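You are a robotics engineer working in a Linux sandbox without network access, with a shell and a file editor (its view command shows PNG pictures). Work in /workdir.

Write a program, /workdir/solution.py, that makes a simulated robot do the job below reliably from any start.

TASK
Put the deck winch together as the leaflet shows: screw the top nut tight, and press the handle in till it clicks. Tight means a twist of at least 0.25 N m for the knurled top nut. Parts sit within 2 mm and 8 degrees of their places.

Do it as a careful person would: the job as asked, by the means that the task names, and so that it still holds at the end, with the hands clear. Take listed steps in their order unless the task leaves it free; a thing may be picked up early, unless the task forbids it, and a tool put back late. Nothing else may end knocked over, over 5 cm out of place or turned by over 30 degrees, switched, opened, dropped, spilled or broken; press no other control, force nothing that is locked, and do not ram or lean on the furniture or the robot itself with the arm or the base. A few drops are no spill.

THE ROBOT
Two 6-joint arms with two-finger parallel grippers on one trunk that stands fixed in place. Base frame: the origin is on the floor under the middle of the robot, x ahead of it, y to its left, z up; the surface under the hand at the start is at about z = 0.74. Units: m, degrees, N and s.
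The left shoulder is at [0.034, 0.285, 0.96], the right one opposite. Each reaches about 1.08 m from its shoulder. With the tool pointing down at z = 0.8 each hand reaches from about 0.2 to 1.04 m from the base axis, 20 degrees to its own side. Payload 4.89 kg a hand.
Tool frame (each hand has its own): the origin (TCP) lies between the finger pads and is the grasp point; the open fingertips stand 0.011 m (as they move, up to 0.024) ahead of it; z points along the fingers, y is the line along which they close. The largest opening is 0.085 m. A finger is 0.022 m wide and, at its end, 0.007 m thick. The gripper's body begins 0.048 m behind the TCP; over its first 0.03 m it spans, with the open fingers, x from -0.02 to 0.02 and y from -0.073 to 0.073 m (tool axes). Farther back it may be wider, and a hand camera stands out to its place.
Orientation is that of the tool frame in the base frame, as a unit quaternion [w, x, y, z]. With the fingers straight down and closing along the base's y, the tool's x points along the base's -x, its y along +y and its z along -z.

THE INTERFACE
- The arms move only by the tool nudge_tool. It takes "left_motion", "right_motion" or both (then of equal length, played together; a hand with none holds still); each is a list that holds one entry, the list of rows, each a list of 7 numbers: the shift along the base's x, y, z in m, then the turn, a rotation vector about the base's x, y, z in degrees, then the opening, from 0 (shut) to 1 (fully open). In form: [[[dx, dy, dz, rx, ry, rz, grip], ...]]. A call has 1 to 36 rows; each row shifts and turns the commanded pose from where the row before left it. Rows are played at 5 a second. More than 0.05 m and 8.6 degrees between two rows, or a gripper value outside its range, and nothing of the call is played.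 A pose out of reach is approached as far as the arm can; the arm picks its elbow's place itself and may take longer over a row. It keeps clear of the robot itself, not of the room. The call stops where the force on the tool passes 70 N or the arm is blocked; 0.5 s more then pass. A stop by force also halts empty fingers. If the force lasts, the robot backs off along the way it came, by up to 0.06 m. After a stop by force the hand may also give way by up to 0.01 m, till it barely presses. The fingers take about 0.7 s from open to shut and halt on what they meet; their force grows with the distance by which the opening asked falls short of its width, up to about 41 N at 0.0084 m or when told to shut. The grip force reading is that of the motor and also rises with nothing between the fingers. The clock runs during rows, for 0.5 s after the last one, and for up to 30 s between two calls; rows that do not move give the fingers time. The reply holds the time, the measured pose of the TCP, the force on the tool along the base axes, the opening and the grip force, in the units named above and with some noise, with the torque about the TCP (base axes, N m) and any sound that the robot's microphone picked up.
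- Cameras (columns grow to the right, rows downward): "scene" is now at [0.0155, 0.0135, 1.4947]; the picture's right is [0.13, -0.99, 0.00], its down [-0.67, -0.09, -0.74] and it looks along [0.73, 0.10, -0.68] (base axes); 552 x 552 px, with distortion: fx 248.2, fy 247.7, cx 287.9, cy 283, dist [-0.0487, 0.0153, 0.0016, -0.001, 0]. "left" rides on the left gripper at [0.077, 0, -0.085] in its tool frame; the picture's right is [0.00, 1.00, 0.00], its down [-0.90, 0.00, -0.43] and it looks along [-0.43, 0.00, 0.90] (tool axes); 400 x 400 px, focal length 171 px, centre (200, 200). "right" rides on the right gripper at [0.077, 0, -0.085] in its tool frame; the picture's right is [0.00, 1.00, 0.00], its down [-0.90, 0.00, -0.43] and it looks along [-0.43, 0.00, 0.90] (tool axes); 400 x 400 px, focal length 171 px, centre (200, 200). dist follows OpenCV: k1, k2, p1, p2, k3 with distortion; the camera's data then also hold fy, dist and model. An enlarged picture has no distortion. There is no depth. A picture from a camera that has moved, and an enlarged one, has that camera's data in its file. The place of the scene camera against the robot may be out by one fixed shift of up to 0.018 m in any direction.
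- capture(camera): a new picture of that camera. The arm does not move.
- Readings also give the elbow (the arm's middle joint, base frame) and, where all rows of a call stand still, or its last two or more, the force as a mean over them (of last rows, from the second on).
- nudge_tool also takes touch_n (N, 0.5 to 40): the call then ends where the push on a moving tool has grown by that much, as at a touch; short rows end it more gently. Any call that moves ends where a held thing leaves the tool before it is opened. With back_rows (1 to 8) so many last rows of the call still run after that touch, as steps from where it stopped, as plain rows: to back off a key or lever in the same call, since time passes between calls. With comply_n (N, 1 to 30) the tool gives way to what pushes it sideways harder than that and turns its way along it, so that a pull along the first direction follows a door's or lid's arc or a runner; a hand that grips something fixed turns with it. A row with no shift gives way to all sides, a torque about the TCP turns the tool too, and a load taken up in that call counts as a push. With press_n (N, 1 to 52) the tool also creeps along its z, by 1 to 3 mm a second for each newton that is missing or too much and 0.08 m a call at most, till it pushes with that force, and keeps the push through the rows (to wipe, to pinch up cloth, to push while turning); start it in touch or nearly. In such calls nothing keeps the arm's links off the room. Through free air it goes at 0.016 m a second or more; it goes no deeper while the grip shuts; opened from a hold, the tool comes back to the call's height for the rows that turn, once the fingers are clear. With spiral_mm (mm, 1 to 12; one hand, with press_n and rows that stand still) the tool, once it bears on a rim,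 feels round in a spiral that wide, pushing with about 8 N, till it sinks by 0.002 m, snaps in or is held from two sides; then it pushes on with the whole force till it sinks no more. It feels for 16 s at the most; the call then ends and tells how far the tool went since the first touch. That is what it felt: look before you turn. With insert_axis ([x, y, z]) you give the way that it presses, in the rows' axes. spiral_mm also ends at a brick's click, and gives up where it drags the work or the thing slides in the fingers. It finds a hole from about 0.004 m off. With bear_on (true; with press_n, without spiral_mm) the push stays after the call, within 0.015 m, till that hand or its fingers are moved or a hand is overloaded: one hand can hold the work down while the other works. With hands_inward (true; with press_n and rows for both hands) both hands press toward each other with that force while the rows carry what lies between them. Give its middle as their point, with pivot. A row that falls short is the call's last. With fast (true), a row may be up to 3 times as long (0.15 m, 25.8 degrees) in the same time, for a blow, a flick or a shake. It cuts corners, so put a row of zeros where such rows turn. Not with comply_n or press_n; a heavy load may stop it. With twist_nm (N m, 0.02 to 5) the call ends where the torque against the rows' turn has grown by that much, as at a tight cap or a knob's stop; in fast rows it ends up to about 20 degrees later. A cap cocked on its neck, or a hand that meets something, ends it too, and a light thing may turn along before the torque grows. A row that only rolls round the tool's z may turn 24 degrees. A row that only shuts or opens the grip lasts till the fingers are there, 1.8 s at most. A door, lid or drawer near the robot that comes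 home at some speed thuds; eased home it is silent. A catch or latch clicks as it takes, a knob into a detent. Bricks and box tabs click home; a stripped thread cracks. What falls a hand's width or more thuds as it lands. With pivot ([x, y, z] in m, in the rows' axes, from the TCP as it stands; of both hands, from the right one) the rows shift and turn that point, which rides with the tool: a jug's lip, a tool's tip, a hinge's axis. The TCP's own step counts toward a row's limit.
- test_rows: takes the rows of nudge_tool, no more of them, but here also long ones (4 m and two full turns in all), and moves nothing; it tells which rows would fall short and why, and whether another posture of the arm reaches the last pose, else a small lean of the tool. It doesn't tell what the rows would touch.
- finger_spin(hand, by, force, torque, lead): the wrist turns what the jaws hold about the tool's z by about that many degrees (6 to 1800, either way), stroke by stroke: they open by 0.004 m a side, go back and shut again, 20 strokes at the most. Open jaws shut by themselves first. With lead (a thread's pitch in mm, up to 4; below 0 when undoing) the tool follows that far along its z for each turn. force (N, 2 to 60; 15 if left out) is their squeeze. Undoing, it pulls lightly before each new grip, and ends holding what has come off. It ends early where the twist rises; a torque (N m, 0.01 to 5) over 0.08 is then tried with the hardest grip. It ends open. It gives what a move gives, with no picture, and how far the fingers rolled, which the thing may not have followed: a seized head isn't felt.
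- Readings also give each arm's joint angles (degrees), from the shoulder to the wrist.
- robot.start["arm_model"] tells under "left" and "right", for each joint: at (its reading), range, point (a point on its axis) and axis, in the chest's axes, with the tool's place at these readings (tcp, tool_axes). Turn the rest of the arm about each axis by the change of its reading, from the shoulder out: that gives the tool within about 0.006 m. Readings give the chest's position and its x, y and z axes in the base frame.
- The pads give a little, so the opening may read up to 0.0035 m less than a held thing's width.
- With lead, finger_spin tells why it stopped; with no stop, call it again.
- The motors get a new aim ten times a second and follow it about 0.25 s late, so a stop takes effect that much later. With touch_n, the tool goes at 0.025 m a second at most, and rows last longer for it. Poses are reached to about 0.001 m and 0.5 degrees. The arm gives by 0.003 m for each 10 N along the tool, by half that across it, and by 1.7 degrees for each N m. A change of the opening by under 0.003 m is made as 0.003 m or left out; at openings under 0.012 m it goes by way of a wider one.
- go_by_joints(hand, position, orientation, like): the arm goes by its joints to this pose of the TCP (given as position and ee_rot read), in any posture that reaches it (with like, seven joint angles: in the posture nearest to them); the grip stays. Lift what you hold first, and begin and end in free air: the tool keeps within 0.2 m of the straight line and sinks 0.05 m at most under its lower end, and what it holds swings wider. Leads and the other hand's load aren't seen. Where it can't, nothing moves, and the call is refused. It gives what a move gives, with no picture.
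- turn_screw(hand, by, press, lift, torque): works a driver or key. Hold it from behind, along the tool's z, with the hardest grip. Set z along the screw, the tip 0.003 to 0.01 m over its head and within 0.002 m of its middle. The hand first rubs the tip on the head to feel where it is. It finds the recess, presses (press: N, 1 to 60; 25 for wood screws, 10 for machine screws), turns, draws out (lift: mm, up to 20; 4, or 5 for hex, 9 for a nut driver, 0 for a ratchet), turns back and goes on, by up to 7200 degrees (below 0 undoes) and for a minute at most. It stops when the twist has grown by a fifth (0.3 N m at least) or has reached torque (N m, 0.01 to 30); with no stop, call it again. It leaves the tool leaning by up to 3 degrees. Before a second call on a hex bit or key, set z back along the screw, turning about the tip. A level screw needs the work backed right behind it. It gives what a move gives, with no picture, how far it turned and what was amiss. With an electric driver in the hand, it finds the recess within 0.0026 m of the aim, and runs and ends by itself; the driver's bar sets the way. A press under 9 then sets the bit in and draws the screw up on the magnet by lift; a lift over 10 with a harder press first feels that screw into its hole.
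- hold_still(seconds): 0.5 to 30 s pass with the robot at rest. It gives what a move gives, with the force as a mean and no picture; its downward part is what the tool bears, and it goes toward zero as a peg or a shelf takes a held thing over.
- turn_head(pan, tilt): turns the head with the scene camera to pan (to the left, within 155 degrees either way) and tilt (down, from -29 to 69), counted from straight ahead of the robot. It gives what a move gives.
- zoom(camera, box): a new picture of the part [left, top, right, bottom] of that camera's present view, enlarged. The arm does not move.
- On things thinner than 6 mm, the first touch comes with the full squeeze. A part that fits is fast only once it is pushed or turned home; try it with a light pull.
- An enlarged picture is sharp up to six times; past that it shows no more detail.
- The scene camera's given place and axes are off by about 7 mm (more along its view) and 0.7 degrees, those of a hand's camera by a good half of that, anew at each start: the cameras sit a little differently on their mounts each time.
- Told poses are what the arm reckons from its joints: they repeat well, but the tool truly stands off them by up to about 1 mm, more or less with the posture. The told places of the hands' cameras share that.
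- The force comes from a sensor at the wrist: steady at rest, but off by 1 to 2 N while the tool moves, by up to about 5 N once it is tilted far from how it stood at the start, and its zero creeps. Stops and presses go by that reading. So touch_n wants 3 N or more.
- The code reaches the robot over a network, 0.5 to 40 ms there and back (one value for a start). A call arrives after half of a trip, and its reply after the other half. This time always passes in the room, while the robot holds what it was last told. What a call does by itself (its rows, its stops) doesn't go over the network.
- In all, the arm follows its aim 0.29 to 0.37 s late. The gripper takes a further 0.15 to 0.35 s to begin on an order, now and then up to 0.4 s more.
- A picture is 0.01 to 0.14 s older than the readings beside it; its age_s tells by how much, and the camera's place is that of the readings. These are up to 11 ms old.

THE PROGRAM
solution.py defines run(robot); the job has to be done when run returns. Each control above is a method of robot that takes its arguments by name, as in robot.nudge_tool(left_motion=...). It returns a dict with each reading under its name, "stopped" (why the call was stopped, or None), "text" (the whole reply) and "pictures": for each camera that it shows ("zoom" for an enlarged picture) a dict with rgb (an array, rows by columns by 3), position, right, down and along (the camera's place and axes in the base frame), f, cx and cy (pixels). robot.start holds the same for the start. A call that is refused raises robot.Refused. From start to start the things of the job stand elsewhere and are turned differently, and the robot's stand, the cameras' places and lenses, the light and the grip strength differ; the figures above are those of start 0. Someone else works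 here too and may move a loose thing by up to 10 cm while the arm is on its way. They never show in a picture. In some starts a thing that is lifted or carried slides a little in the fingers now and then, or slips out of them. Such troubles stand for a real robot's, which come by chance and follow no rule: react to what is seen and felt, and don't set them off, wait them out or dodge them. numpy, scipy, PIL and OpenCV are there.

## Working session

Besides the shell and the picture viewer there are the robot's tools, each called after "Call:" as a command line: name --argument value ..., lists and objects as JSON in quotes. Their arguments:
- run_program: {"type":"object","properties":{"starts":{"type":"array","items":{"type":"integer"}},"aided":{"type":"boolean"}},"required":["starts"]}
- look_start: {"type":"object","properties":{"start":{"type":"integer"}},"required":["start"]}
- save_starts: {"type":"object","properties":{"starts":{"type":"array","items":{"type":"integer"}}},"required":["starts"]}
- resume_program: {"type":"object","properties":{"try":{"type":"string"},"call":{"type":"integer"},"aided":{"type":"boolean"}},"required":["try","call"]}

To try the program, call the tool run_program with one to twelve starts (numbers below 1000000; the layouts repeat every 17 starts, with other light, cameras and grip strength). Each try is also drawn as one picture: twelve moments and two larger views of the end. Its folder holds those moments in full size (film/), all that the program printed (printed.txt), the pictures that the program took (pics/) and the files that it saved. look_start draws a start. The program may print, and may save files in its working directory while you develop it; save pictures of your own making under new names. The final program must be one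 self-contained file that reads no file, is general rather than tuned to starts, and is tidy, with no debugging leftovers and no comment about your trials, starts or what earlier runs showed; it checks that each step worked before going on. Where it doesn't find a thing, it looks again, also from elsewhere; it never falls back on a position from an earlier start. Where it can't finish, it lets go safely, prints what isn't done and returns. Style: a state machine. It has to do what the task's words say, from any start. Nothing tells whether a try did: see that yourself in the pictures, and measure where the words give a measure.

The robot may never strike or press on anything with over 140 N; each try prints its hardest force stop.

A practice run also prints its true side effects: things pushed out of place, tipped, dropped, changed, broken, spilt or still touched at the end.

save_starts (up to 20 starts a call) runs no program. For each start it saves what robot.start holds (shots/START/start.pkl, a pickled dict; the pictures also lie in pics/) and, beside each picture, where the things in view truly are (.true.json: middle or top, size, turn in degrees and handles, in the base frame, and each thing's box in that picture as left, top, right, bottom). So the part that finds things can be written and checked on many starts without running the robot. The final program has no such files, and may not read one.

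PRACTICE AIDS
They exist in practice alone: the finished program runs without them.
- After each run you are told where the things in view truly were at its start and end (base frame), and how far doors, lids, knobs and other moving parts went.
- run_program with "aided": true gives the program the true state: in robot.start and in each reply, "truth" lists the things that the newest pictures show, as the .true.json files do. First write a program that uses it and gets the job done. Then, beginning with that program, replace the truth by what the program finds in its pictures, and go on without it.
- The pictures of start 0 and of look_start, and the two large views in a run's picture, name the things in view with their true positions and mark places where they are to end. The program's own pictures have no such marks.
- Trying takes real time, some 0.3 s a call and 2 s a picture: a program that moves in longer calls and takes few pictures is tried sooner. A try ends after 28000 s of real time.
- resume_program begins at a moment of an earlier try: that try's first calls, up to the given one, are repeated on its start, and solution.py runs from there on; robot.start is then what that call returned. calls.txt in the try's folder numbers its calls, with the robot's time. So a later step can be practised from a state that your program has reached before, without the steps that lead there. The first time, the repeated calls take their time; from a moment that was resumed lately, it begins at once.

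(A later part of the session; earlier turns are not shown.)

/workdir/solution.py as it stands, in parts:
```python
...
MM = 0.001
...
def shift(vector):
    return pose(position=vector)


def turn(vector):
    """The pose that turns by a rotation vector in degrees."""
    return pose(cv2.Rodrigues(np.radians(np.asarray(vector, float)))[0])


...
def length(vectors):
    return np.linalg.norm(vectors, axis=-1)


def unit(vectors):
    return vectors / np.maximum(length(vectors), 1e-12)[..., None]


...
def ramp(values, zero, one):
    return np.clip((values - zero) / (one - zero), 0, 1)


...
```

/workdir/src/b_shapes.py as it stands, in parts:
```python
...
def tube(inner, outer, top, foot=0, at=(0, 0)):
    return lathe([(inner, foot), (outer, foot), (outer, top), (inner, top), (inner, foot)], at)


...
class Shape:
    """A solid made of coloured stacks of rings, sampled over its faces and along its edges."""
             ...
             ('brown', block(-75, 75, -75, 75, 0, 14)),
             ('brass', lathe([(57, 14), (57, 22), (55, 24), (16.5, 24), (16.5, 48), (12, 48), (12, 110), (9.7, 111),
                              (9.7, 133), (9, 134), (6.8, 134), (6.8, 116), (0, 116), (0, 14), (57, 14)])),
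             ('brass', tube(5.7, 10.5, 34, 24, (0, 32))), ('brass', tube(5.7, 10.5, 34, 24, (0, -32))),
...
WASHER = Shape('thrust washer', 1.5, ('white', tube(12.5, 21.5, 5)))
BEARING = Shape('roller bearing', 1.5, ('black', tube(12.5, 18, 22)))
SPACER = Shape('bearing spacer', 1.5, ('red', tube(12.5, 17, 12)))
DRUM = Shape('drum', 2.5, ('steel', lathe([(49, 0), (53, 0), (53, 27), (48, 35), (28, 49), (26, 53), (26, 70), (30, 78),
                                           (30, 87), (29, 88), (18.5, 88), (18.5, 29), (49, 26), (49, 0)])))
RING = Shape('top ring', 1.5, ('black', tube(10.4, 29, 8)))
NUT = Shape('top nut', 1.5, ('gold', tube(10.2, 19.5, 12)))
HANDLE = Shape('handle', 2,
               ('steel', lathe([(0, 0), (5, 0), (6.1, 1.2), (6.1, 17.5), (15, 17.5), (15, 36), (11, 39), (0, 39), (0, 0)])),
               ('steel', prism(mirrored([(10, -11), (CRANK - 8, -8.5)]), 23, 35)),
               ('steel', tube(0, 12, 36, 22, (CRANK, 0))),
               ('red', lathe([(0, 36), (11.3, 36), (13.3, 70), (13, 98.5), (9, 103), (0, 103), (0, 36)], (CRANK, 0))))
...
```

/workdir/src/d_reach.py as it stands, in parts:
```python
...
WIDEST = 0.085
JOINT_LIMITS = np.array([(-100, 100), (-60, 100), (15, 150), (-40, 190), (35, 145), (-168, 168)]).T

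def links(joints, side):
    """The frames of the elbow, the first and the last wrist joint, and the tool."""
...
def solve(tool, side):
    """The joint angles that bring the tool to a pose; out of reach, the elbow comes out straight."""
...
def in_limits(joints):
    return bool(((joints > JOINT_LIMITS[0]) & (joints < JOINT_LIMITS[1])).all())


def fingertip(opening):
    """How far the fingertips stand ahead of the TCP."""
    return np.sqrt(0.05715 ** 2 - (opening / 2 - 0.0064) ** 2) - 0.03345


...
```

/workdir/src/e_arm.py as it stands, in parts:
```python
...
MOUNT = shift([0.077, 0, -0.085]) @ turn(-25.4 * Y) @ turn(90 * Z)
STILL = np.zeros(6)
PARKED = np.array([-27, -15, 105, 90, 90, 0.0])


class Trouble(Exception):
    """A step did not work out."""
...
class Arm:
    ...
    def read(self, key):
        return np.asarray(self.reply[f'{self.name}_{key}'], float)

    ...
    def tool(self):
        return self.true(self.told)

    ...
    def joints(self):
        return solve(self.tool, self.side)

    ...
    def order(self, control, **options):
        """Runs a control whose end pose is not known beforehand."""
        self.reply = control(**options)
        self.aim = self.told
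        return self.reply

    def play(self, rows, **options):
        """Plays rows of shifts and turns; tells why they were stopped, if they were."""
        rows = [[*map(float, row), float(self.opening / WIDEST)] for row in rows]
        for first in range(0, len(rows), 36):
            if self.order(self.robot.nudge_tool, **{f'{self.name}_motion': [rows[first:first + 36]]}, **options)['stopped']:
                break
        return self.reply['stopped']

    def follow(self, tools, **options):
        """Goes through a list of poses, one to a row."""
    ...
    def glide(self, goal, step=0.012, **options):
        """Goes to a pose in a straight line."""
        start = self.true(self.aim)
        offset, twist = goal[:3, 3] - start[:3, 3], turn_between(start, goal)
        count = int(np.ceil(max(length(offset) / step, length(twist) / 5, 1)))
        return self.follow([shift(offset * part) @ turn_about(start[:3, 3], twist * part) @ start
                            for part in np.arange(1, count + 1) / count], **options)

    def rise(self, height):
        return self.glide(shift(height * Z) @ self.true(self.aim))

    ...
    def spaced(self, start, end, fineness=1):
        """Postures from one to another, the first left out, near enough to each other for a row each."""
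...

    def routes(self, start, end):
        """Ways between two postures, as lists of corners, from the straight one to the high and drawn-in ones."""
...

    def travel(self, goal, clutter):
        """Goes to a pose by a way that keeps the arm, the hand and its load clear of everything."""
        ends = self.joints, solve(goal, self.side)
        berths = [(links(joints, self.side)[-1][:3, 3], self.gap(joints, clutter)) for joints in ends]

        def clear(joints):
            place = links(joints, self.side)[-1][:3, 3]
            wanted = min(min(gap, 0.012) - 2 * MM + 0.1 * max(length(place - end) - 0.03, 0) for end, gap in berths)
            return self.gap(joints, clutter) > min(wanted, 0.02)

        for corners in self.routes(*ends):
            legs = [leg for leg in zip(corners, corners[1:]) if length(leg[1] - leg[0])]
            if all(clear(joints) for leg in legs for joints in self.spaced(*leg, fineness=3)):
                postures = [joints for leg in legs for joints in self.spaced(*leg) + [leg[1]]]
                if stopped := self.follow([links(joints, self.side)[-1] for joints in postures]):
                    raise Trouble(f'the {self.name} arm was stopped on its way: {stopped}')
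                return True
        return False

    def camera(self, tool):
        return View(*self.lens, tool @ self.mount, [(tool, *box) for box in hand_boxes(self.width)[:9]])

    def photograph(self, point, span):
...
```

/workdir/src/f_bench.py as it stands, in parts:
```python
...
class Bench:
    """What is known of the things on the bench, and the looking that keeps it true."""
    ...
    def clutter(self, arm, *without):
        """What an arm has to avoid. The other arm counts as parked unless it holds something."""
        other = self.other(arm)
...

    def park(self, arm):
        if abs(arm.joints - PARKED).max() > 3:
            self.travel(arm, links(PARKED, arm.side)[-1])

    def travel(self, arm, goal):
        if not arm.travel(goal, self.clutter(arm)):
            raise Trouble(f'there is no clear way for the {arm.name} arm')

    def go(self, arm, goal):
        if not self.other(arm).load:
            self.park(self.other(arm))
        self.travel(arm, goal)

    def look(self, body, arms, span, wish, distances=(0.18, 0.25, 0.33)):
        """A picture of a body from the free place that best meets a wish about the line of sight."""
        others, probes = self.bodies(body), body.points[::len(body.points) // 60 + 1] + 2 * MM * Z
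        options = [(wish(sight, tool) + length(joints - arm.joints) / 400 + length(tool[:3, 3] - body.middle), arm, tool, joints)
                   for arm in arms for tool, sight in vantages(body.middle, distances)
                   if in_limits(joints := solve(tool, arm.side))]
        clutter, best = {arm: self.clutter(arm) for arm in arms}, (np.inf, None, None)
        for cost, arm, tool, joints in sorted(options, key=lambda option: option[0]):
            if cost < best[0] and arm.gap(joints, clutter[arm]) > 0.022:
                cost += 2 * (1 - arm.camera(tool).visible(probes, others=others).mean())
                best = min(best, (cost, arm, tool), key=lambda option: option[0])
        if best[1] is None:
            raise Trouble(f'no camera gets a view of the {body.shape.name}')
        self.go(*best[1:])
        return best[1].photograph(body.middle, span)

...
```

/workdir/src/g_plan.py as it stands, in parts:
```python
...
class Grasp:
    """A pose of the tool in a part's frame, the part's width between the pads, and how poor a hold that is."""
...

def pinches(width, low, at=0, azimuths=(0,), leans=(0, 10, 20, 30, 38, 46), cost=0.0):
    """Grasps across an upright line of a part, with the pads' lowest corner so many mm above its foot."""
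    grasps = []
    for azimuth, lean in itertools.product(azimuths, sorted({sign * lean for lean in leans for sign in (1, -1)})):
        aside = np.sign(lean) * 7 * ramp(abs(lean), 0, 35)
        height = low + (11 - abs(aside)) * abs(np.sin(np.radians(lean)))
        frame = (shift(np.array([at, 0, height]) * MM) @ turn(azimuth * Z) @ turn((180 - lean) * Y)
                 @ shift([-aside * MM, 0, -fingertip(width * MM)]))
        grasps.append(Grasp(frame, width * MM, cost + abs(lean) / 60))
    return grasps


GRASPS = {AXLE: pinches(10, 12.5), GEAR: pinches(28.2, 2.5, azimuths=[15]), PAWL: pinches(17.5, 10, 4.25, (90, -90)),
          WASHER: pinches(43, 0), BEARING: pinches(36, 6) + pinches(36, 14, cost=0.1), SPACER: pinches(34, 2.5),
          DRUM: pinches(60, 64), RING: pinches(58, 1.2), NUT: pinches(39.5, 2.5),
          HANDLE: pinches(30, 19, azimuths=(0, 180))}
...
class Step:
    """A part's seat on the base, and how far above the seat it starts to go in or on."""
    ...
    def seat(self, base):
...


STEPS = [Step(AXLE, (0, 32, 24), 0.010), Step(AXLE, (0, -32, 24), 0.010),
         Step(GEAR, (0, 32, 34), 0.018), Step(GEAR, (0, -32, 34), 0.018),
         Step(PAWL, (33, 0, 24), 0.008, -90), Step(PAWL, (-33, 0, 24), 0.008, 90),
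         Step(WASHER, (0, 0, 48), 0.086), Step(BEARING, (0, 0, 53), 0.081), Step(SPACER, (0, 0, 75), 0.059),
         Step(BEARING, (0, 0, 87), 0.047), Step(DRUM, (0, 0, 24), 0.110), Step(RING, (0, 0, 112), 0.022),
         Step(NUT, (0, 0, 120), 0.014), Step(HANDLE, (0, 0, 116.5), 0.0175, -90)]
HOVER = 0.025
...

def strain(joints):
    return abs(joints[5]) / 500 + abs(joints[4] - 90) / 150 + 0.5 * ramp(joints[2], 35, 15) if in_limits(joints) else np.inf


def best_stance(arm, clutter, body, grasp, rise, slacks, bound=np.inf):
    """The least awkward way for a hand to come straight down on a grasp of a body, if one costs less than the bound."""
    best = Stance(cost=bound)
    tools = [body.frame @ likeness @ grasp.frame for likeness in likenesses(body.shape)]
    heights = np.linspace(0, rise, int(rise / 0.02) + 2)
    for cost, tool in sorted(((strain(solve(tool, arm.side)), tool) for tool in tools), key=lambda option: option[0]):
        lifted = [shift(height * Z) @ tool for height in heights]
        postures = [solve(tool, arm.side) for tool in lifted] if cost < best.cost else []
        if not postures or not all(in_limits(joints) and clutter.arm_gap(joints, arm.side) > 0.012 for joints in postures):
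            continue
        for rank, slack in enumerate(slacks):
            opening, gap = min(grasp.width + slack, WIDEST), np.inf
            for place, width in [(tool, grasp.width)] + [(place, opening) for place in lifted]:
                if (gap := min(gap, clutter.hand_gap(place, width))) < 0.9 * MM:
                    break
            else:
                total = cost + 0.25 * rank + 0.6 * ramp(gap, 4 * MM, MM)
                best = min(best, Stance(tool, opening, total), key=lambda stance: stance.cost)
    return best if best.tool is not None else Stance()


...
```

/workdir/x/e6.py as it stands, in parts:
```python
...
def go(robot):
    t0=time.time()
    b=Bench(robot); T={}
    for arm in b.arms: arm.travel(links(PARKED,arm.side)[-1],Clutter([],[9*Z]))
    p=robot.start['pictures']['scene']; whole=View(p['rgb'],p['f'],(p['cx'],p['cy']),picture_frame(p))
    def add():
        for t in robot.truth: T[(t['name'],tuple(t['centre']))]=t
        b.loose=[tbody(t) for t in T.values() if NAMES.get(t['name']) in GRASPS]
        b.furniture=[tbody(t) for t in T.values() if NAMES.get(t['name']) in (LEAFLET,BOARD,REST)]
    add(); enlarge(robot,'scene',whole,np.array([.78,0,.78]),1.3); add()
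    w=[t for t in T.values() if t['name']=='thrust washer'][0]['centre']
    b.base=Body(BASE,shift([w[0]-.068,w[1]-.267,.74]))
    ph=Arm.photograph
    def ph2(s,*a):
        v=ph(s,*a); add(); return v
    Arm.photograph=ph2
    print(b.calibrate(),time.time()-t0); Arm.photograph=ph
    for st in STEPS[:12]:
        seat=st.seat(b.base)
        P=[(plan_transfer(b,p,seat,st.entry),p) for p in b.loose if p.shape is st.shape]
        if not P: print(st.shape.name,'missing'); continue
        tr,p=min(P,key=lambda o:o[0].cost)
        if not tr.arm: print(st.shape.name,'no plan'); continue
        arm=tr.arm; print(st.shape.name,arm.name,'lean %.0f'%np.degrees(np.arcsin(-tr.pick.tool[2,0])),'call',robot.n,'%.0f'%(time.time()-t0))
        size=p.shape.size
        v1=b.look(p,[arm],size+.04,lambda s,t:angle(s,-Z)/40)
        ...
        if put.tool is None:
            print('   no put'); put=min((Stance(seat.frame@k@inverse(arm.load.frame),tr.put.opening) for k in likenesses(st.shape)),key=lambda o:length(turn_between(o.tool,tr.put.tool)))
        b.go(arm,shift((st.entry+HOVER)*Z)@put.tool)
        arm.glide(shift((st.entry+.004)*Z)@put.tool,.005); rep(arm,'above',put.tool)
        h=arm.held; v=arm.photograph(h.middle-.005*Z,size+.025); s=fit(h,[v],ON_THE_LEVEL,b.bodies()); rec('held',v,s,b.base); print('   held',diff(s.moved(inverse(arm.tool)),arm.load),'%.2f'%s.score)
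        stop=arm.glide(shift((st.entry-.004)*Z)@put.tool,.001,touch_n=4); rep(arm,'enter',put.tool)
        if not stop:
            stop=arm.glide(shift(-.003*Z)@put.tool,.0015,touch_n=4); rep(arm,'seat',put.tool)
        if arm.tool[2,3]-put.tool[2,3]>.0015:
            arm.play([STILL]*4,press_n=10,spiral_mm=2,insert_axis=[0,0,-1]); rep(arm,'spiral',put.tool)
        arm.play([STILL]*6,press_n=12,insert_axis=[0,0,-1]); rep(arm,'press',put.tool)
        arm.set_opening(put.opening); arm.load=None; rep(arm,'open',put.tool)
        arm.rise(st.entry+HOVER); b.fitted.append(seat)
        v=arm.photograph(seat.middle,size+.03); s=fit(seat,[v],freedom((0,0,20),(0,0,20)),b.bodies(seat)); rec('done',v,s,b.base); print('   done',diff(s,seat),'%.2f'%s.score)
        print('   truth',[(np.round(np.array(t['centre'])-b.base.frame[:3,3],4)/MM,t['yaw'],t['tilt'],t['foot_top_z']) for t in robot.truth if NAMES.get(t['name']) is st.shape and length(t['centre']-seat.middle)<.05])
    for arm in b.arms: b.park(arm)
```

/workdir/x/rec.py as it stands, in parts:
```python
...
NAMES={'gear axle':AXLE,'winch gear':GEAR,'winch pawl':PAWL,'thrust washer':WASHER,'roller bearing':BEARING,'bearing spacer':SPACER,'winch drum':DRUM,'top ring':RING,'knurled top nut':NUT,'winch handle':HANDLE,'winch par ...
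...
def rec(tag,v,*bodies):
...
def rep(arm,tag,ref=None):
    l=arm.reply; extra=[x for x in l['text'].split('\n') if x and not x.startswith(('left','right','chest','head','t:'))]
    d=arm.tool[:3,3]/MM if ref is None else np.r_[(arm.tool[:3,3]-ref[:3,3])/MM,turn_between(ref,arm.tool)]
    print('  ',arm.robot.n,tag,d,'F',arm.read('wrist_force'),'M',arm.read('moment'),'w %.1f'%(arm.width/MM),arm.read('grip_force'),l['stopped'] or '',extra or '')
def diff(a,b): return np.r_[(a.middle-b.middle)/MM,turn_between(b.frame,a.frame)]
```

View /workdir/v/a.png

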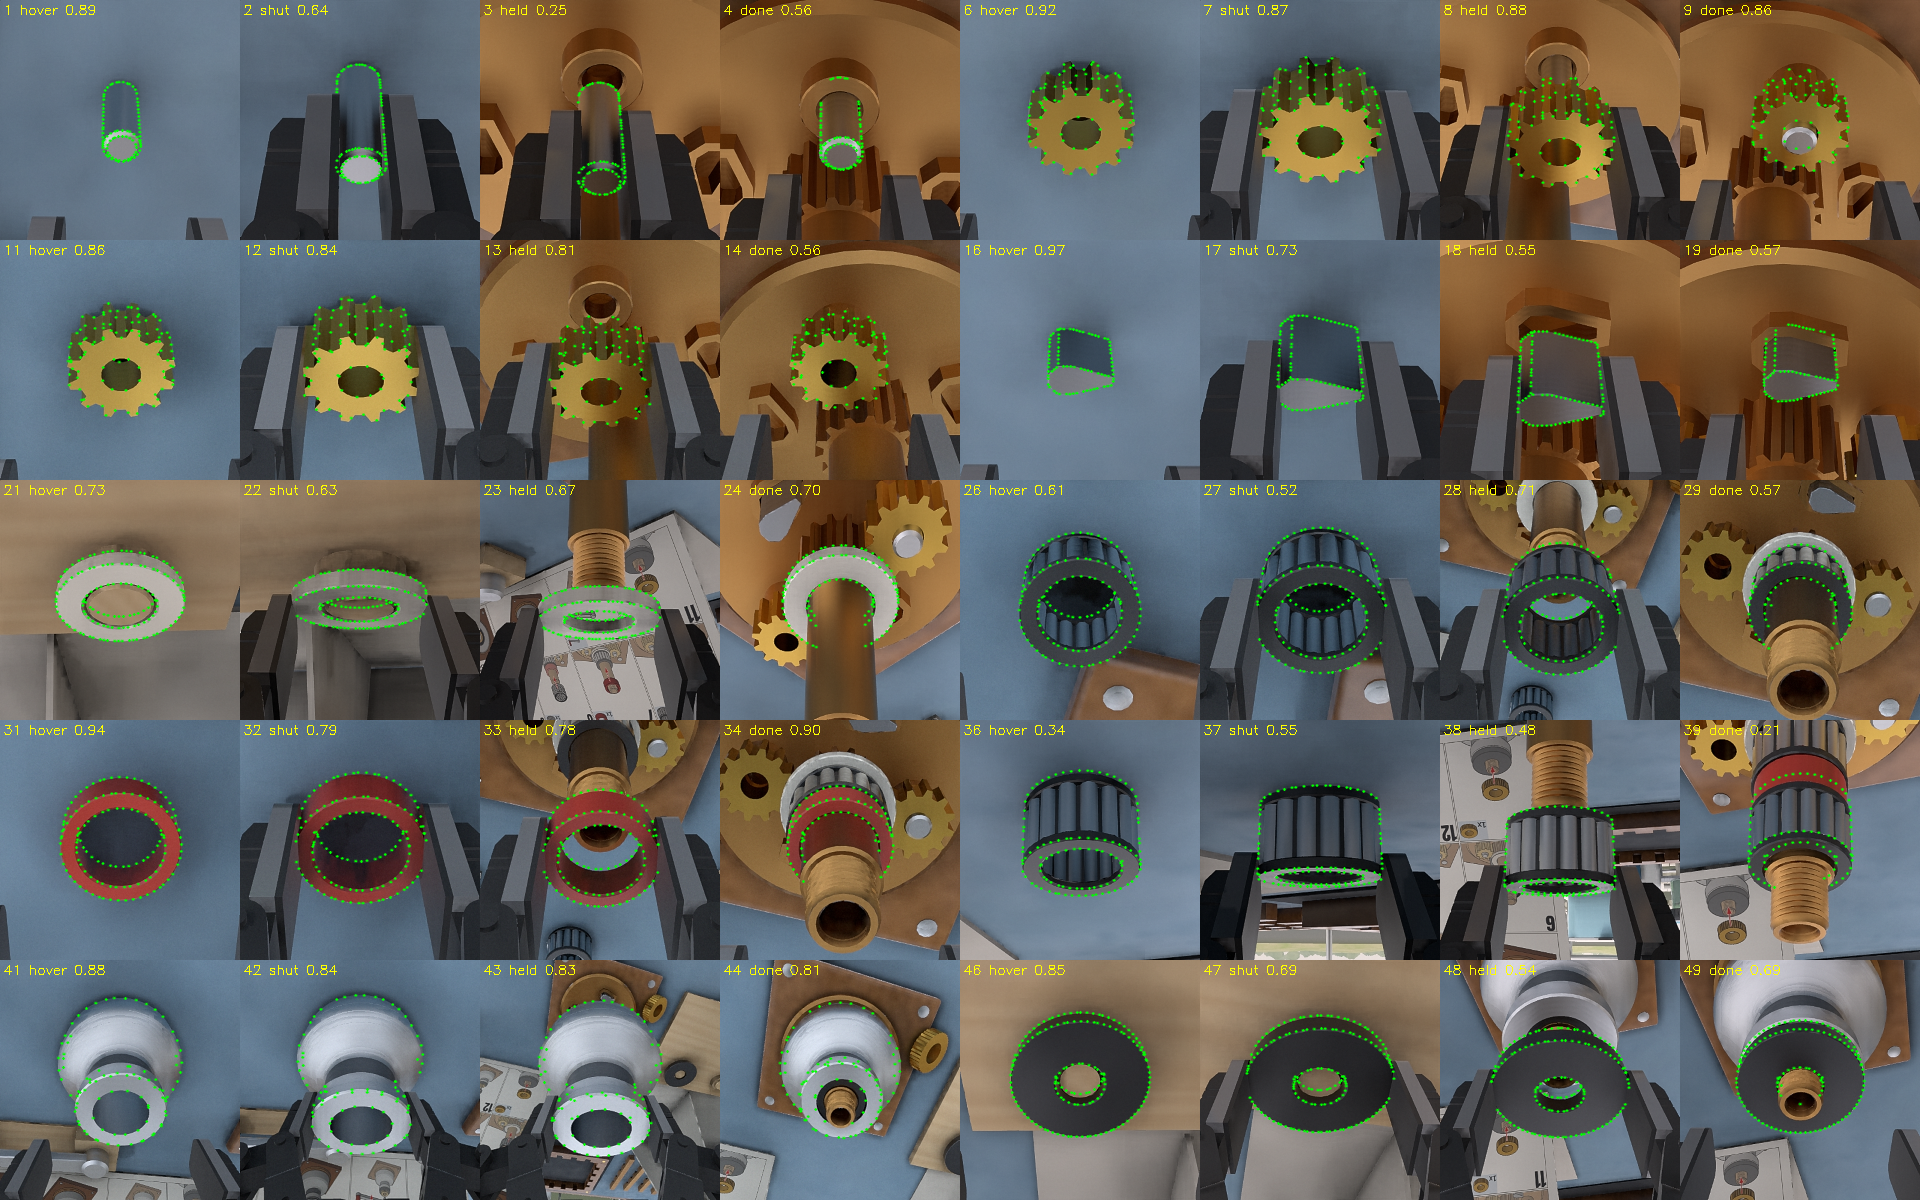

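```bash
cd /workdir && python - <<'E'
import re
def sub(f,a,b):
    s=open(f).read(); assert a in s,(f,a); open(f,'w').write(s.replace(a,b))
sub('src/b_shapes.py',"(16.5, 48), (12, 48), (12, 110), (9.7, 111),","(16.5, 50), (12, 50), (12, 111), (9.7, 112),")
sub('src/b_shapes.py',"(9.7, 133), (9, 134), (6.8, 134), (6.8, 116), (0, 116)","(9.7, 134), (9, 135), (6.8, 135), (6.8, 117), (0, 117)")
sub('src/b_shapes.py',"BEARING = Shape('roller bearing', 1.5, ('black', tube(12.5, 18, 22)))","BEARING = Shape('roller bearing', 1.5, ('black', tube(12.5, 18, 2)), ('steel', tube(12.5, 18, 20, 2)[1:4]),\n                ('black', tube(12.5, 18, 22, 20)))".replace("[1:4]","[1:3]"))
sub('src/g_plan.py',"""Step(WASHER, (0, 0, 48), 0.086), Step(BEARING, (0, 0, 53), 0.081), Step(SPACER, (0, 0, 75), 0.059),
         Step(BEARING, (0, 0, 87), 0.047), Step(DRUM, (0, 0, 24), 0.110), Step(RING, (0, 0, 112), 0.022),
         Step(NUT, (0, 0, 120), 0.014), Step(HANDLE, (0, 0, 116.5), 0.0175, -90)]""","""Step(WASHER, (0, 0, 50), 0.085), Step(BEARING, (0, 0, 55), 0.080), Step(SPACER, (0, 0, 77), 0.058),
         Step(BEARING, (0, 0, 89), 0.046), Step(DRUM, (0, 0, 25), 0.110), Step(RING, (0, 0, 113), 0.022),
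         Step(NUT, (0, 0, 121), 0.014), Step(HANDLE, (0, 0, 117.5), 0.0175, -90)]""")
s=open('src/g_plan.py').read()
a=s.index("def pinches"); b=s.index("GRASPS = ")
s=s[:a]+'''LEANS = ((0, 0), (0, 5), (3, 6), (10, 0), (20, 3), (30, 6), (38, 7), (46, 7))


def pinches(width, low, at=0, azimuths=(0,), leans=LEANS, cost=0.0):
    """Grasps across an upright line of a part, with the pads' lowest corner so many mm above its foot.

    Each lean of the tool comes with the mm by which that line passes the middle of the fingertips.
    """
    grasps = []
    for azimuth, (lean, aside) in itertools.product(azimuths, sorted({*leans, *((-a, -b) for a, b in leans)})):
        height = low + (11 - abs(aside)) * abs(np.sin(np.radians(lean)))
        frame = (shift(np.array([at, 0, height]) * MM) @ turn(azimuth * Z) @ turn((180 - lean) * Y)
                 @ shift([-aside * MM, 0, -fingertip(width * MM)]))
        grasps.append(Grasp(frame, width * MM, cost + abs(lean) / 60 + abs(aside) / 30))
    return grasps


'''+s[b:]
open('src/g_plan.py','w').write(s)
sub('src/g_plan.py',"0.5 * ramp(joints[2], 35, 15)","0.7 * ramp(joints[2], 35, 7)")
sub('src/d_reach.py',"(15, 150)","(7, 150)")
s=open('src/g_plan.py').read()
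a=s.index("def strain"); b=s.index("def best_stance"); st=s[a:b]; open('src/g_plan.py','w').write(s[:a]+s[b:])
sub('src/d_reach.py',"def fingertip(",'''def strain(joints):
    """How awkward a posture is."""
    if not in_limits(joints):
        return np.inf
    return abs(joints[5]) / 500 + abs(joints[4] - 90) / 150 + 0.7 * ramp(joints[2], 35, 7)


def fingertip(''')
sub('src/f_bench.py',"wish(sight, tool) + length(joints - arm.joints) / 400","wish(sight, tool) + ramp(joints[2], 22, 7) + length(joints - arm.joints) / 400")
s=open('src/e_arm.py').read()
a=s.index("    def travel("); b=s.index("    def camera(")
s=s[:a]+'''    def ways_out(self, tool, clutter):
        """Straight ways from a pose into the open, as lists of postures, the shortest first."""
        start = solve(tool, self.side)
        least = min(self.gap(start, clutter), 0.01) - 1.5 * MM
        level = [unit(np.cross(turn(yaw * Z)[:3, :3] @ tool[:3, 1], Z)) for yaw in range(0, 360, 45)]
        ways = [(unit(direction), [start]) for direction in [Z] + [aside + up * Z for up in (1.5, 0.4, 0) for aside in level]]
        while ways:
            direction, way = ways.pop(0)
            gap, onward = self.gap(way[-1], clutter), solve(shift(0.012 * len(way) * direction) @ tool, self.side)
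            if gap > BERTH + 5 * MM:
                yield way
                if len(way) == 1:
                    return
            elif gap > least and in_limits(onward) and len(way) < 16:
                ways.append((direction, way + [onward]))

    def travel(self, goal, clutter):
        """Goes to a pose by a way that keeps the arm, the hand and its load clear of everything."""
        ends = [list(itertools.islice(self.ways_out(tool, clutter), 4)) for tool in (self.tool, goal)]
        for way_out, way_in in itertools.product(*ends):
            for corners in self.routes(way_out[-1], way_in[-1]):
                legs = [leg for leg in zip(corners, corners[1:]) if length(leg[1] - leg[0])]
                if all(self.gap(joints, clutter) > BERTH for leg in legs for joints in self.spaced(*leg, fineness=3)):
                    postures = way_out + [joints for leg in legs for joints in self.spaced(*leg) + [leg[1]]] + way_in[::-1]
                    if stopped := self.follow([links(joints, self.side)[-1] for joints in postures[1:]]):
                        raise Trouble(f'the {self.name} arm was stopped on its way: {stopped}')
                    return
        raise Trouble(f'there is no clear way for the {self.name} arm')

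'''+s[b:]
s=s.replace("STILL = np.zeros(6)\n","STILL = np.zeros(6)\nBERTH = 0.016\n")
open('src/e_arm.py','w').write(s)
sub('src/f_bench.py','''            self.travel(arm, links(PARKED, arm.side)[-1])

    def travel(self, arm, goal):
        if not arm.travel(goal, self.clutter(arm)):
            raise Trouble(f'there is no clear way for the {arm.name} arm')
''','''            arm.travel(links(PARKED, arm.side)[-1], self.clutter(arm))
''')
sub('src/f_bench.py',"        self.travel(arm, goal)","        arm.travel(goal, self.clutter(arm))")
sub('x/rec.py',"l['stopped'] or '',extra or '')","[x.replace('the force on the tool changed by as much as was asked','TOUCH').split('; the commanded')[0] for x in extra] or '')")
s=open('x/e6.py').read()
s=s.replace("STEPS[:12]","[STEPS[4]]+STEPS[10:]")
s=s.replace("        if arm.tool[2,3]-put.tool[2,3]>.0015:","""        if st.shape is NUT:
            arm.play([STILL]*5,press_n=5); rep(arm,'press',put.tool)
            for i in range(3):
                arm.play([[0,0,0,0,0,-10]]*5,press_n=5,twist_nm=.2); rep(arm,'turn',put.tool)
            for i in range(8):
                arm.order(robot.finger_spin,hand=arm.name,by=720,force=20,torque=.45,lead=2.0); rep(arm,'spin',put.tool)
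                v=arm.photograph(seat.middle,size+.03); rec('spin',v,seat,b.base)
                print('   truth',[(t['centre'],t['yaw'],t['tilt'],t['foot_top_z']) for t in robot.truth if NAMES.get(t['name']) is st.shape])
                if arm.reply['stopped']: break
            arm.opening=arm.width; arm.load=None; arm.rise(.04); b.fitted.append(seat); continue
        if st.shape is HANDLE:
            for n in (10,20,30,40,50):
                arm.play([STILL]*6,press_n=n,insert_axis=[0,0,-1]); rep(arm,'press',put.tool)
                if 'click' in arm.reply['text']: print(arm.reply['text'],list(arm.reply)); break
            arm.rise(.003); rep(arm,'pull',put.tool)
            arm.glide(shift(.008*Z)@put.tool,.001,touch_n=6); rep(arm,'pull',put.tool)
        elif arm.tool[2,3]-put.tool[2,3]>.0015:""")
s=s.replace("    b=Bench(robot); T={}","    b=Bench(robot); T={}; GRASPS[NUT]=pinches(39.5,2.5,leans=[(0,0)])")
open('x/e7.py','w').write(s)
E
cat src/[a-g]_*.py x/rec.py x/e7.py > solution.py && python x/p1.py 4 6 | grep -E 'pawl|nut|handle|start'
```

```text
start 4 [0.84 0.   0.74] []
   pawl [0.653 0.022 0.75 ] right lean 3 cost 0.28 0.73 yaw 159 0 t 0.4
   pawl [ 0.657 -0.23   0.75 ] left lean 10 cost 0.04 0.36 yaw -51 0 t 0.3
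   top nut [0.809 0.081 0.757] left lean 10 cost 0.52 0.38 yaw -90 -15 t 6.3
   handle [ 0.925 -0.312  0.797] right lean 0 cost 0.17 0.47 yaw 90 90 t 0.1
start 6 [0.813 0.054 0.74 ] ['handle rest']
   pawl [ 0.76  -0.345  0.75 ] right lean 3 cost 0.01 0.79 yaw -9 0 t 0.2
   pawl [0.937 0.089 0.75 ] NONE t 0.4
   top nut [ 0.71  -0.01   0.746] left lean 0 cost 0.31 0.30 yaw -19 -15 t 8.5
   handle [ 0.88  -0.291  0.797] right lean 0 cost 0.66 0.53 yaw 87 90 t 0.2
```

Call:
run_program --starts '[2,6,9]' --aided true

```text
start 2: the program ran to its end; ended at 414 s after 142 calls; force stops 0; side effects: none; picture: runs/010_start2/film.png
truly, at the start (base frame, m): gear axle middle [0.63, -0.009, 0.754], turned -99.0 degrees; winch gear middle [0.883, 0.059, 0.747], turned -122.0 degrees; winch pawl middle [0.643, -0.082, 0.75], turned 149.0 degrees; roller bearing middle [0.944, 0.014, 0.751], turned 18.0 degrees; gear axle middle [0.662, 0.382, 0.754], turned 44.0 degrees; winch gear middle [0.701, 0.474, 0.747], turned 148.0 degrees; roller bearing middle [0.559, -0.043, 0.751], turned -35.0 degrees; thrust washer middle [0.808, 0.267, 0.763], turned -90.0 degrees; bearing spacer middle [0.73, -0.174, 0.746], turned -32.0 degrees; winch drum middle [0.696, -0.287, 0.784], turned 92.0 degrees; top ring middle [0.805, 0.175, 0.765], turned -90.0 degrees; knurled top nut middle [0.606, 0.077, 0.746], turned -49.0 degrees; winch handle middle [0.804, -0.347, 0.797], turned -92.0 degrees; winch parts board middle [0.76, 0.215, 0.753], turned -90.0 degrees; leaflet middle [0.941, 0.36, 0.873], turned 90.0 degrees
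truly, at the end (base frame, m): gear axle middle [0.63, -0.009, 0.754], turned -99.0 degrees; winch gear middle [0.883, 0.059, 0.747], turned -122.0 degrees; winch pawl middle [0.773, -0.005, 0.774], turned -90.0 degrees; roller bearing middle [0.944, 0.014, 0.751], turned 18.0 degrees; gear axle middle [0.662, 0.382, 0.754], turned 44.0 degrees; winch gear middle [0.701, 0.474, 0.747], turned 148.0 degrees; winch pawl middle [0.869, 0.005, 0.75], turned 35.0 degrees; roller bearing middle [0.559, -0.043, 0.751], turned -35.0 degrees; thrust washer middle [0.808, 0.267, 0.763], turned -90.0 degrees; bearing spacer middle [0.73, -0.174, 0.746], turned -32.0 degrees; winch drum middle [0.74, 0.0, 0.808], turned 107.0 degrees; top ring middle [0.74, 0.0, 0.857], turned -141.0 degrees; knurled top nut middle [0.74, 0.0, 0.867], turned -24.0 degrees; winch handle middle [0.74, -0.077, 0.908], turned -90.0 degrees; anchor down button middle [0.48, -0.746, 0.778], slid to -0.0 (shut 0.0, open 0.003)
truly, parts that move: anchor down button slides from 0 (shut) to 3 (open) mm: -0 at the start, -0 to -0 on the way, -0 at the end
0 spin [   0.26   -0.03    2.55    0.27    0.15 -149.52] F [-0.5 -0.5 -0.5] M [ 0.06 -0.05  0.  ] w 60.1 0.0 ['fingers rolled: 720.0', 'strokes: 5']
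   truth [([0.74, 0.0, 0.868], 165.0, 0, [0.862, 0.874])]
   112 spin [-0.14 -0.23  2.05  0.21 -0.14  4.05] F [-0.1 -0.6 -0.5] M [ 0.07 -0.01 -0.02] w 60.3 0.1 ['fingers rolled: 191.0', 'strokes: 4', 'stopped: the twist at the wrist rose to the torque asked for']
   truth [([0.74, 0.0, 0.867], -24.0, 0, [0.861, 0.873])]
handle right lean 0 call 114 431
   over [-0.14 -0.15  0.    0.    0.    0.02] 0.86
   hover [ 0.15 -0.48  0.    0.    0.   -0.06] 0.85
   both free [ 0.02 -0.92 -0.1   1.17 -0.08 -0.01] 0.82
   121 down [ 0.09  0.02  0.89 -0.05 -0.24 -0.02] F [-0.2  0.2  0.3] M [-0.02 -0.02  0.02] w 46.0 0.1 
   123 shut [ 0.09  0.02  0.89 -0.05 -0.24 -0.02] F [-0.7  0.1  0.5] M [-0.02 -0.04  0.01] w 29.9 37.2 
   gripped [-0.56 -0.08 -0.    0.   -0.   -0.03] 0.84
   125 up [ 0.01  0.32 50.29  0.27 -0.24 -0.02] F [-0.5 -0.1 -1.9] M [ 0.18 -0.07  0.01] w 29.9 37.2 
   127 above [ 0.61  0.23 21.08 -0.17  0.17  0.05] F [ 0.  -0.2 -0.9] M [0.2  0.   0.01] w 29.9 36.9 
   held [-0.48 -0.29 -0.   -0.    0.    0.08] 0.69
   129 enter [ 0.51  0.43 13.98 -0.09  0.26  0.05] F [-1.  -1.4  0.6] M [0.14 0.01 0.02] w 29.9 37.2 
   130 seat [ 0.21 -0.27 13.38 -0.09  0.26  0.05] F [-0.7 -1.2  0.2] M [ 0.15 -0.03  0.02] w 29.9 37.1 ['stopped in row 3 (right hand): TOUCH']
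   131 press [ 0.2  -0.17 -0.72 -0.49  0.17  0.05] F [-3.8 -1.2  9. ] M [-0.14  0.06  0.1 ] w 29.9 36.9 
   132 press [ 0.2   0.13 -0.92 -0.33  0.01  0.05] F [-2.3 -1.1 17.3] M [0.02 0.   0.04] w 29.9 37.2 
   133 press [ 0.1   0.13 -1.12 -0.33 -0.15  0.05] F [-6.  -3.3 29.8] M [-0.05  0.13  0.03] w 29.9 37.1 
   134 press [ 0.    0.13 -4.02 -0.25  0.09  0.05] F [-7.  -3.8 37.3] M [-0.05  0.35  0.02] w 29.9 37.7 ['heard: snap']
   135 press [ 0.    0.13 -4.02 -0.25  0.09  0.05] F [-8.8 -5.4 47.4] M [-0.03  0.31  0.01] w 29.9 37.8 
   136 pull [ 0.    0.13 -3.92 -0.25  0.09  0.05] F [-10.5  -4.8  42.9] M [-0.11  0.45  0.02] w 29.9 37.9 
   137 pull [ 0.    0.13 -3.92 -0.25  0.09  0.05] F [-8.2 -3.6 26.8] M [-0.01  0.25  0.01] w 29.9 37.9 
   138 press [ 0.    0.03 -3.92 -0.01  0.17  0.05] F [-3.7 -1.3 10.4] M [-0.13  0.29  0.  ] w 29.9 37.9 
   139 open [ 0.    0.13 -3.92 -0.25  0.26  0.05] F [-0.3  0.   0.1] M [-0.01 -0.05  0.02] w 37.2 0.1 
   done [ 0.   -0.   -1.65  0.    0.    0.16] 0.85
   truth [(array([ -0.5, -76.7, 168. ]), -90.0, 0, [0.856, 0.959])]

start 6: the program ran to its end; ended at 358 s after 120 calls; force stops 0; side effects: none; picture: runs/010_start6/film.png
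truly, at the start (base frame, m): winch gear middle [0.883, 0.43, 0.747], turned -72.0 degrees; winch pawl middle [0.937, 0.089, 0.75], turned -123.0 degrees; roller bearing middle [0.9, -0.07, 0.751], turned 84.0 degrees; winch gear middle [0.771, 0.5, 0.747], turned 1.0 degrees; winch pawl middle [0.76, -0.345, 0.75], turned -99.0 degrees; roller bearing middle [0.681, 0.053, 0.751], turned -16.0 degrees; thrust washer middle [0.881, 0.321, 0.763], turned -94.0 degrees; bearing spacer middle [0.993, 0.07, 0.746], turned -36.0 degrees; winch drum middle [0.747, -0.211, 0.784], turned 56.0 degrees; top ring middle [0.872, 0.229, 0.765], turned -94.0 degrees; knurled top nut middle [0.71, -0.01, 0.746], turned 176.0 degrees; winch handle middle [0.88, -0.291, 0.797], turned -93.0 degrees; handle rest middle [0.881, -0.289, 0.754], turned -93.0 degrees; anchor down button middle [0.58, -0.696, 0.778], slid to -0.0 (shut 0.0, open 0.003)
truly, at the end (base frame, m): gear axle middle [0.751, 0.148, 0.754], turned -2.0 degrees; winch gear middle [0.883, 0.43, 0.747], turned -72.0 degrees; winch pawl middle [0.937, 0.089, 0.75], turned -123.0 degrees; roller bearing middle [0.9, -0.07, 0.751], turned 84.0 degrees; gear axle middle [0.65, 0.323, 0.754], turned -140.0 degrees; winch gear middle [0.771, 0.5, 0.747], turned 1.0 degrees; winch pawl middle [0.76, -0.345, 0.75], turned -99.0 degrees; roller bearing middle [0.681, 0.053, 0.751], turned -16.0 degrees; thrust washer middle [0.881, 0.321, 0.763], turned -94.0 degrees; bearing spacer middle [0.993, 0.07, 0.746], turned -36.0 degrees; winch drum middle [0.834, 0.047, 0.808], turned 74.0 degrees; top ring middle [0.84, 0.049, 0.857], turned -112.0 degrees; knurled top nut middle [0.84, 0.05, 0.867], turned -137.0 degrees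; winch handle middle [0.82, -0.02, 0.822], turned -67.0 degrees; anchor down button middle [0.58, -0.696, 0.778], slid to -0.0 (shut 0.0, open 0.003)
truly, parts that move: anchor down button slides from 0 (shut) to 3 (open) mm: -0 at the start, -0 to -0 on the way, -0 at the end
8 turn [   0.84   -0.03    5.48   -0.     -0.11 -150.  ] F [0.3 0.6 3.1] M [-0.1  -0.03  0.04] w 38.8 39.9 
   89 spin [   0.44   -0.13    1.48   -0.28   -1.01 -150.  ] F [ 0.  -0.2 -0.1] M [ 0.01 -0.01 -0.01] w 58.0 0.0 ['fingers rolled: 720.0', 'strokes: 5']
   truth [([0.84, 0.05, 0.868], 30.0, 0, [0.862, 0.874])]
   91 spin [  0.64   0.07   1.18  -0.42  -0.4  -77.71] F [-0.4  0.3 -0.3] M [-0.05 -0.08  0.  ] w 58.0 0.0 ['fingers rolled: 129.0', 'strokes: 3', 'stopped: the twist at the wrist rose to the torque asked for']
   truth [([0.84, 0.05, 0.867], -137.0, 0, [0.861, 0.874])]
handle right lean 10 call 93 405
   over [ 0.91  0.42  0.    0.    0.   -0.56] 0.89
   hover [-0.61  0.28  0.    0.    0.    0.04] 0.94
   both free [-0.18 -0.64 -0.12  1.02  0.33 -0.06] 0.86
   100 down [-0.05  0.06  0.84  0.04 -0.01  0.29] F [ 0.2 -0.4 -0.2] M [ 0.09  0.   -0.02] w 46.0 0.0 
   102 shut [-0.05  0.06  1.04  0.04 -0.01  0.29] F [-0.3 -0.6  0. ] M [ 0.16 -0.1  -0.03] w 30.0 40.1 
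   gripped [-1.26  0.64  0.22 -0.01 -0.   -0.03] 0.82
   104 up [ 0.21  0.26 50.66  0.28 -0.09  0.28] F [-0.4 -0.6 -2. ] M [ 0.27 -0.07 -0.05] w 30.0 40.1 
   106 above [ 0.5   0.71 21.34 -0.16  0.04  0.03] F [-0.2 -0.3 -2.3] M [ 0.23 -0.04 -0.02] w 30.0 40.2 
   held [-0.41 -1.32  0.07 -0.31  0.   -1.78] 0.48
   108 enter [ 0.22 -0.39 14.95  0.09 -0.05  0.11] F [-0.6 -1.3  0. ] M [ 0.22 -0.01  0.  ] w 30.0 40.2 ['stopped in row 10 (right hand): TOUCH']
   109 press [ 0.32 -1.19 14.65  0.   -0.14  0.18] F [-2.6 -4.5  9.7] M [0.19 0.06 0.02] w 30.0 40.7 
   110 press [ 0.22 -3.09 13.44 -0.24 -0.22  0.17] F [ -5.8 -10.1  18.1] M [0.09 0.09 0.06] w 30.0 40.1 
   111 press [ 0.74 -8.28  2.54 -0.73 -0.05  0.1 ] F [ -8.4 -20.   19.2] M [-0.1   0.2   0.11] w 29.6 39.3 
   112 press [-0.06 -4.88 -4.16 -0.48 -0.46  0.15] F [ -9.5 -14.5  36.8] M [-0.14  0.19  0.01] w 29.6 38.0 
   113 press [-0.05 -4.88 -4.26 -0.4  -0.54  0.14] F [-10.3 -14.5  47.9] M [-0.25  0.34  0.03] w 29.2 38.1 
   114 pull [ 0.14 -4.88 -4.26 -0.48 -0.3   0.16] F [ -9.8 -13.9  44.5] M [-0.15  0.3   0.03] w 29.2 38.0 
   115 pull [ 0.44 -4.78 -4.06 -0.89 -0.06  0.19] F [-3.8 -1.5  2.3] M [ 0.17  0.04 -0.03] w 29.2 38.0 ['stopped in row 7 (right hand): TOUCH']
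   116 press [ 0.74 -4.78 -4.06 -0.56  0.1   0.2 ] F [-5.7 -1.7 11.3] M [ 0.14  0.12 -0.04] w 29.2 37.9 
   117 open [ 0.54 -4.68 -3.86 -0.64  0.02  0.19] F [-0.6 -0.2 -0.3] M [ 0.13 -0.08 -0.03] w 37.2 0.5 
   done [ 0.    0.    0.86  0.    0.   -4.34] 0.09
   truth []

start 9: the program crashed; ended at 90 s after 39 calls; force stops 0; side effects: none; picture: runs/010_start9/film.png
truly, at the start (base frame, m): gear axle middle [0.529, 0.197, 0.754], turned -149.0 degrees; winch gear middle [0.72, 0.385, 0.747], turned 160.0 degrees; winch pawl middle [0.938, -0.038, 0.75], turned -110.0 degrees; roller bearing middle [1.004, -0.061, 0.751], turned 79.0 degrees; winch gear middle [0.804, 0.374, 0.747], turned 67.0 degrees; winch pawl middle [0.642, 0.054, 0.75], turned -148.0 degrees; roller bearing middle [0.686, -0.209, 0.751], turned -90.0 degrees; thrust washer middle [0.828, 0.262, 0.763], turned -89.0 degrees; bearing spacer middle [0.736, -0.152, 0.746], turned -173.0 degrees; winch drum middle [0.733, -0.459, 0.784], turned -97.0 degrees; top ring middle [0.827, 0.17, 0.765], turned -89.0 degrees; knurled top nut middle [0.65, 0.101, 0.746], turned -84.0 degrees; winch handle middle [0.857, -0.329, 0.797], turned -86.0 degrees; winch parts board middle [0.781, 0.208, 0.753], turned -89.0 degrees
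truly, at the end (base frame, m): gear axle middle [0.529, 0.197, 0.754], turned -149.0 degrees; winch gear middle [0.72, 0.385, 0.747], turned 160.0 degrees; roller bearing middle [1.004, -0.061, 0.751], turned 79.0 degrees; winch gear middle [0.804, 0.374, 0.747], turned 67.0 degrees; winch pawl middle [0.592, -0.021, 0.752], turned 77.0 degrees; roller bearing middle [0.686, -0.209, 0.751], turned -90.0 degrees; thrust washer middle [0.828, 0.262, 0.763], turned -89.0 degrees; bearing spacer middle [0.736, -0.152, 0.746], turned -173.0 degrees; winch drum middle [0.733, -0.459, 0.784], turned -97.0 degrees; top ring middle [0.827, 0.17, 0.765], turned -89.0 degrees; knurled top nut middle [0.65, 0.101, 0.746], turned -84.0 degrees; winch handle middle [0.857, -0.329, 0.797], turned -86.0 degrees; handle rest middle [0.865, -0.296, 0.754], turned -98.0 degrees; winch parts board middle [0.781, 0.208, 0.753], turned -89.0 degrees; leaflet middle [1.047, -0.362, 0.873], turned -85.0 degrees
cal 39 39 0.1405327751308877 [ 1.65  3.04 -0.67  0.06  1.52  3.79 -7.23 -0.5   0.14 -0.21  0.   -0.02  0.    0.02  0.   -0.02 -1.87 -2.78  0.06 -0.26  0.2  -0.02  0.06 -0.13 -0.04 -0.06] [ 0.79 -0.05  0.74] -0.044385778582771596
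True 68.30077242851257
pawl right lean 0 call 28 69
   over [ 0.9  -0.48  0.    0.    0.    0.29] 1.03
   hover [-0.39  0.74  0.    0.    0.    0.18] 0.94
   both free [ 0.09  0.04 -1.69 -0.21 -0.45  0.34] 0.98
   34 down [ 0.04  0.4   0.22 -0.2  -0.24  0.15] F [-0.1 -0.6  0.5] M [ 0.08 -0.01  0.01] w 33.3 0.1 
   36 shut [ 0.04  0.4   0.32 -0.2  -0.24  0.15] F [ 0.  -0.8  0.4] M [0.11 0.   0.01] w 17.7 35.4 
   gripped [ 0.95 -0.1  -0.01 -0.    0.   -0.12] 0.71
   38 up [ 0.23  0.59 50.46 -0.08  0.21  0.15] F [-0.2 -1.  -0.3] M [ 0.13 -0.03  0.  ] w 17.7 35.7 
Traceback (most recent call last):
  File "solution.py", line 1007, in run
    try: go(Spy(robot))
         ~~^^^^^^^^^^^^
  File "solution.py", line 1051, in go
    b.go(arm,shift((st.entry+HOVER)*Z)@put.tool)
    ~~~~^^^^^^^^^^^^^^^^^^^^^^^^^^^^^^^^^^^^^^^^
  File "solution.py", line 820, in go
    arm.travel(goal, self.clutter(arm))
    ~~~~~~~~~~^^^^^^^^^^^^^^^^^^^^^^^^^
  File "solution.py", line 748, in travel
    raise Trouble(f'the {self.name} arm was stopped on its way: {stopped}')
<run_path>.Trouble: the right arm was stopped on its way: stopped in row 15 (right hand): the held thing left the tool; the commanded pose is now the measured one
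```

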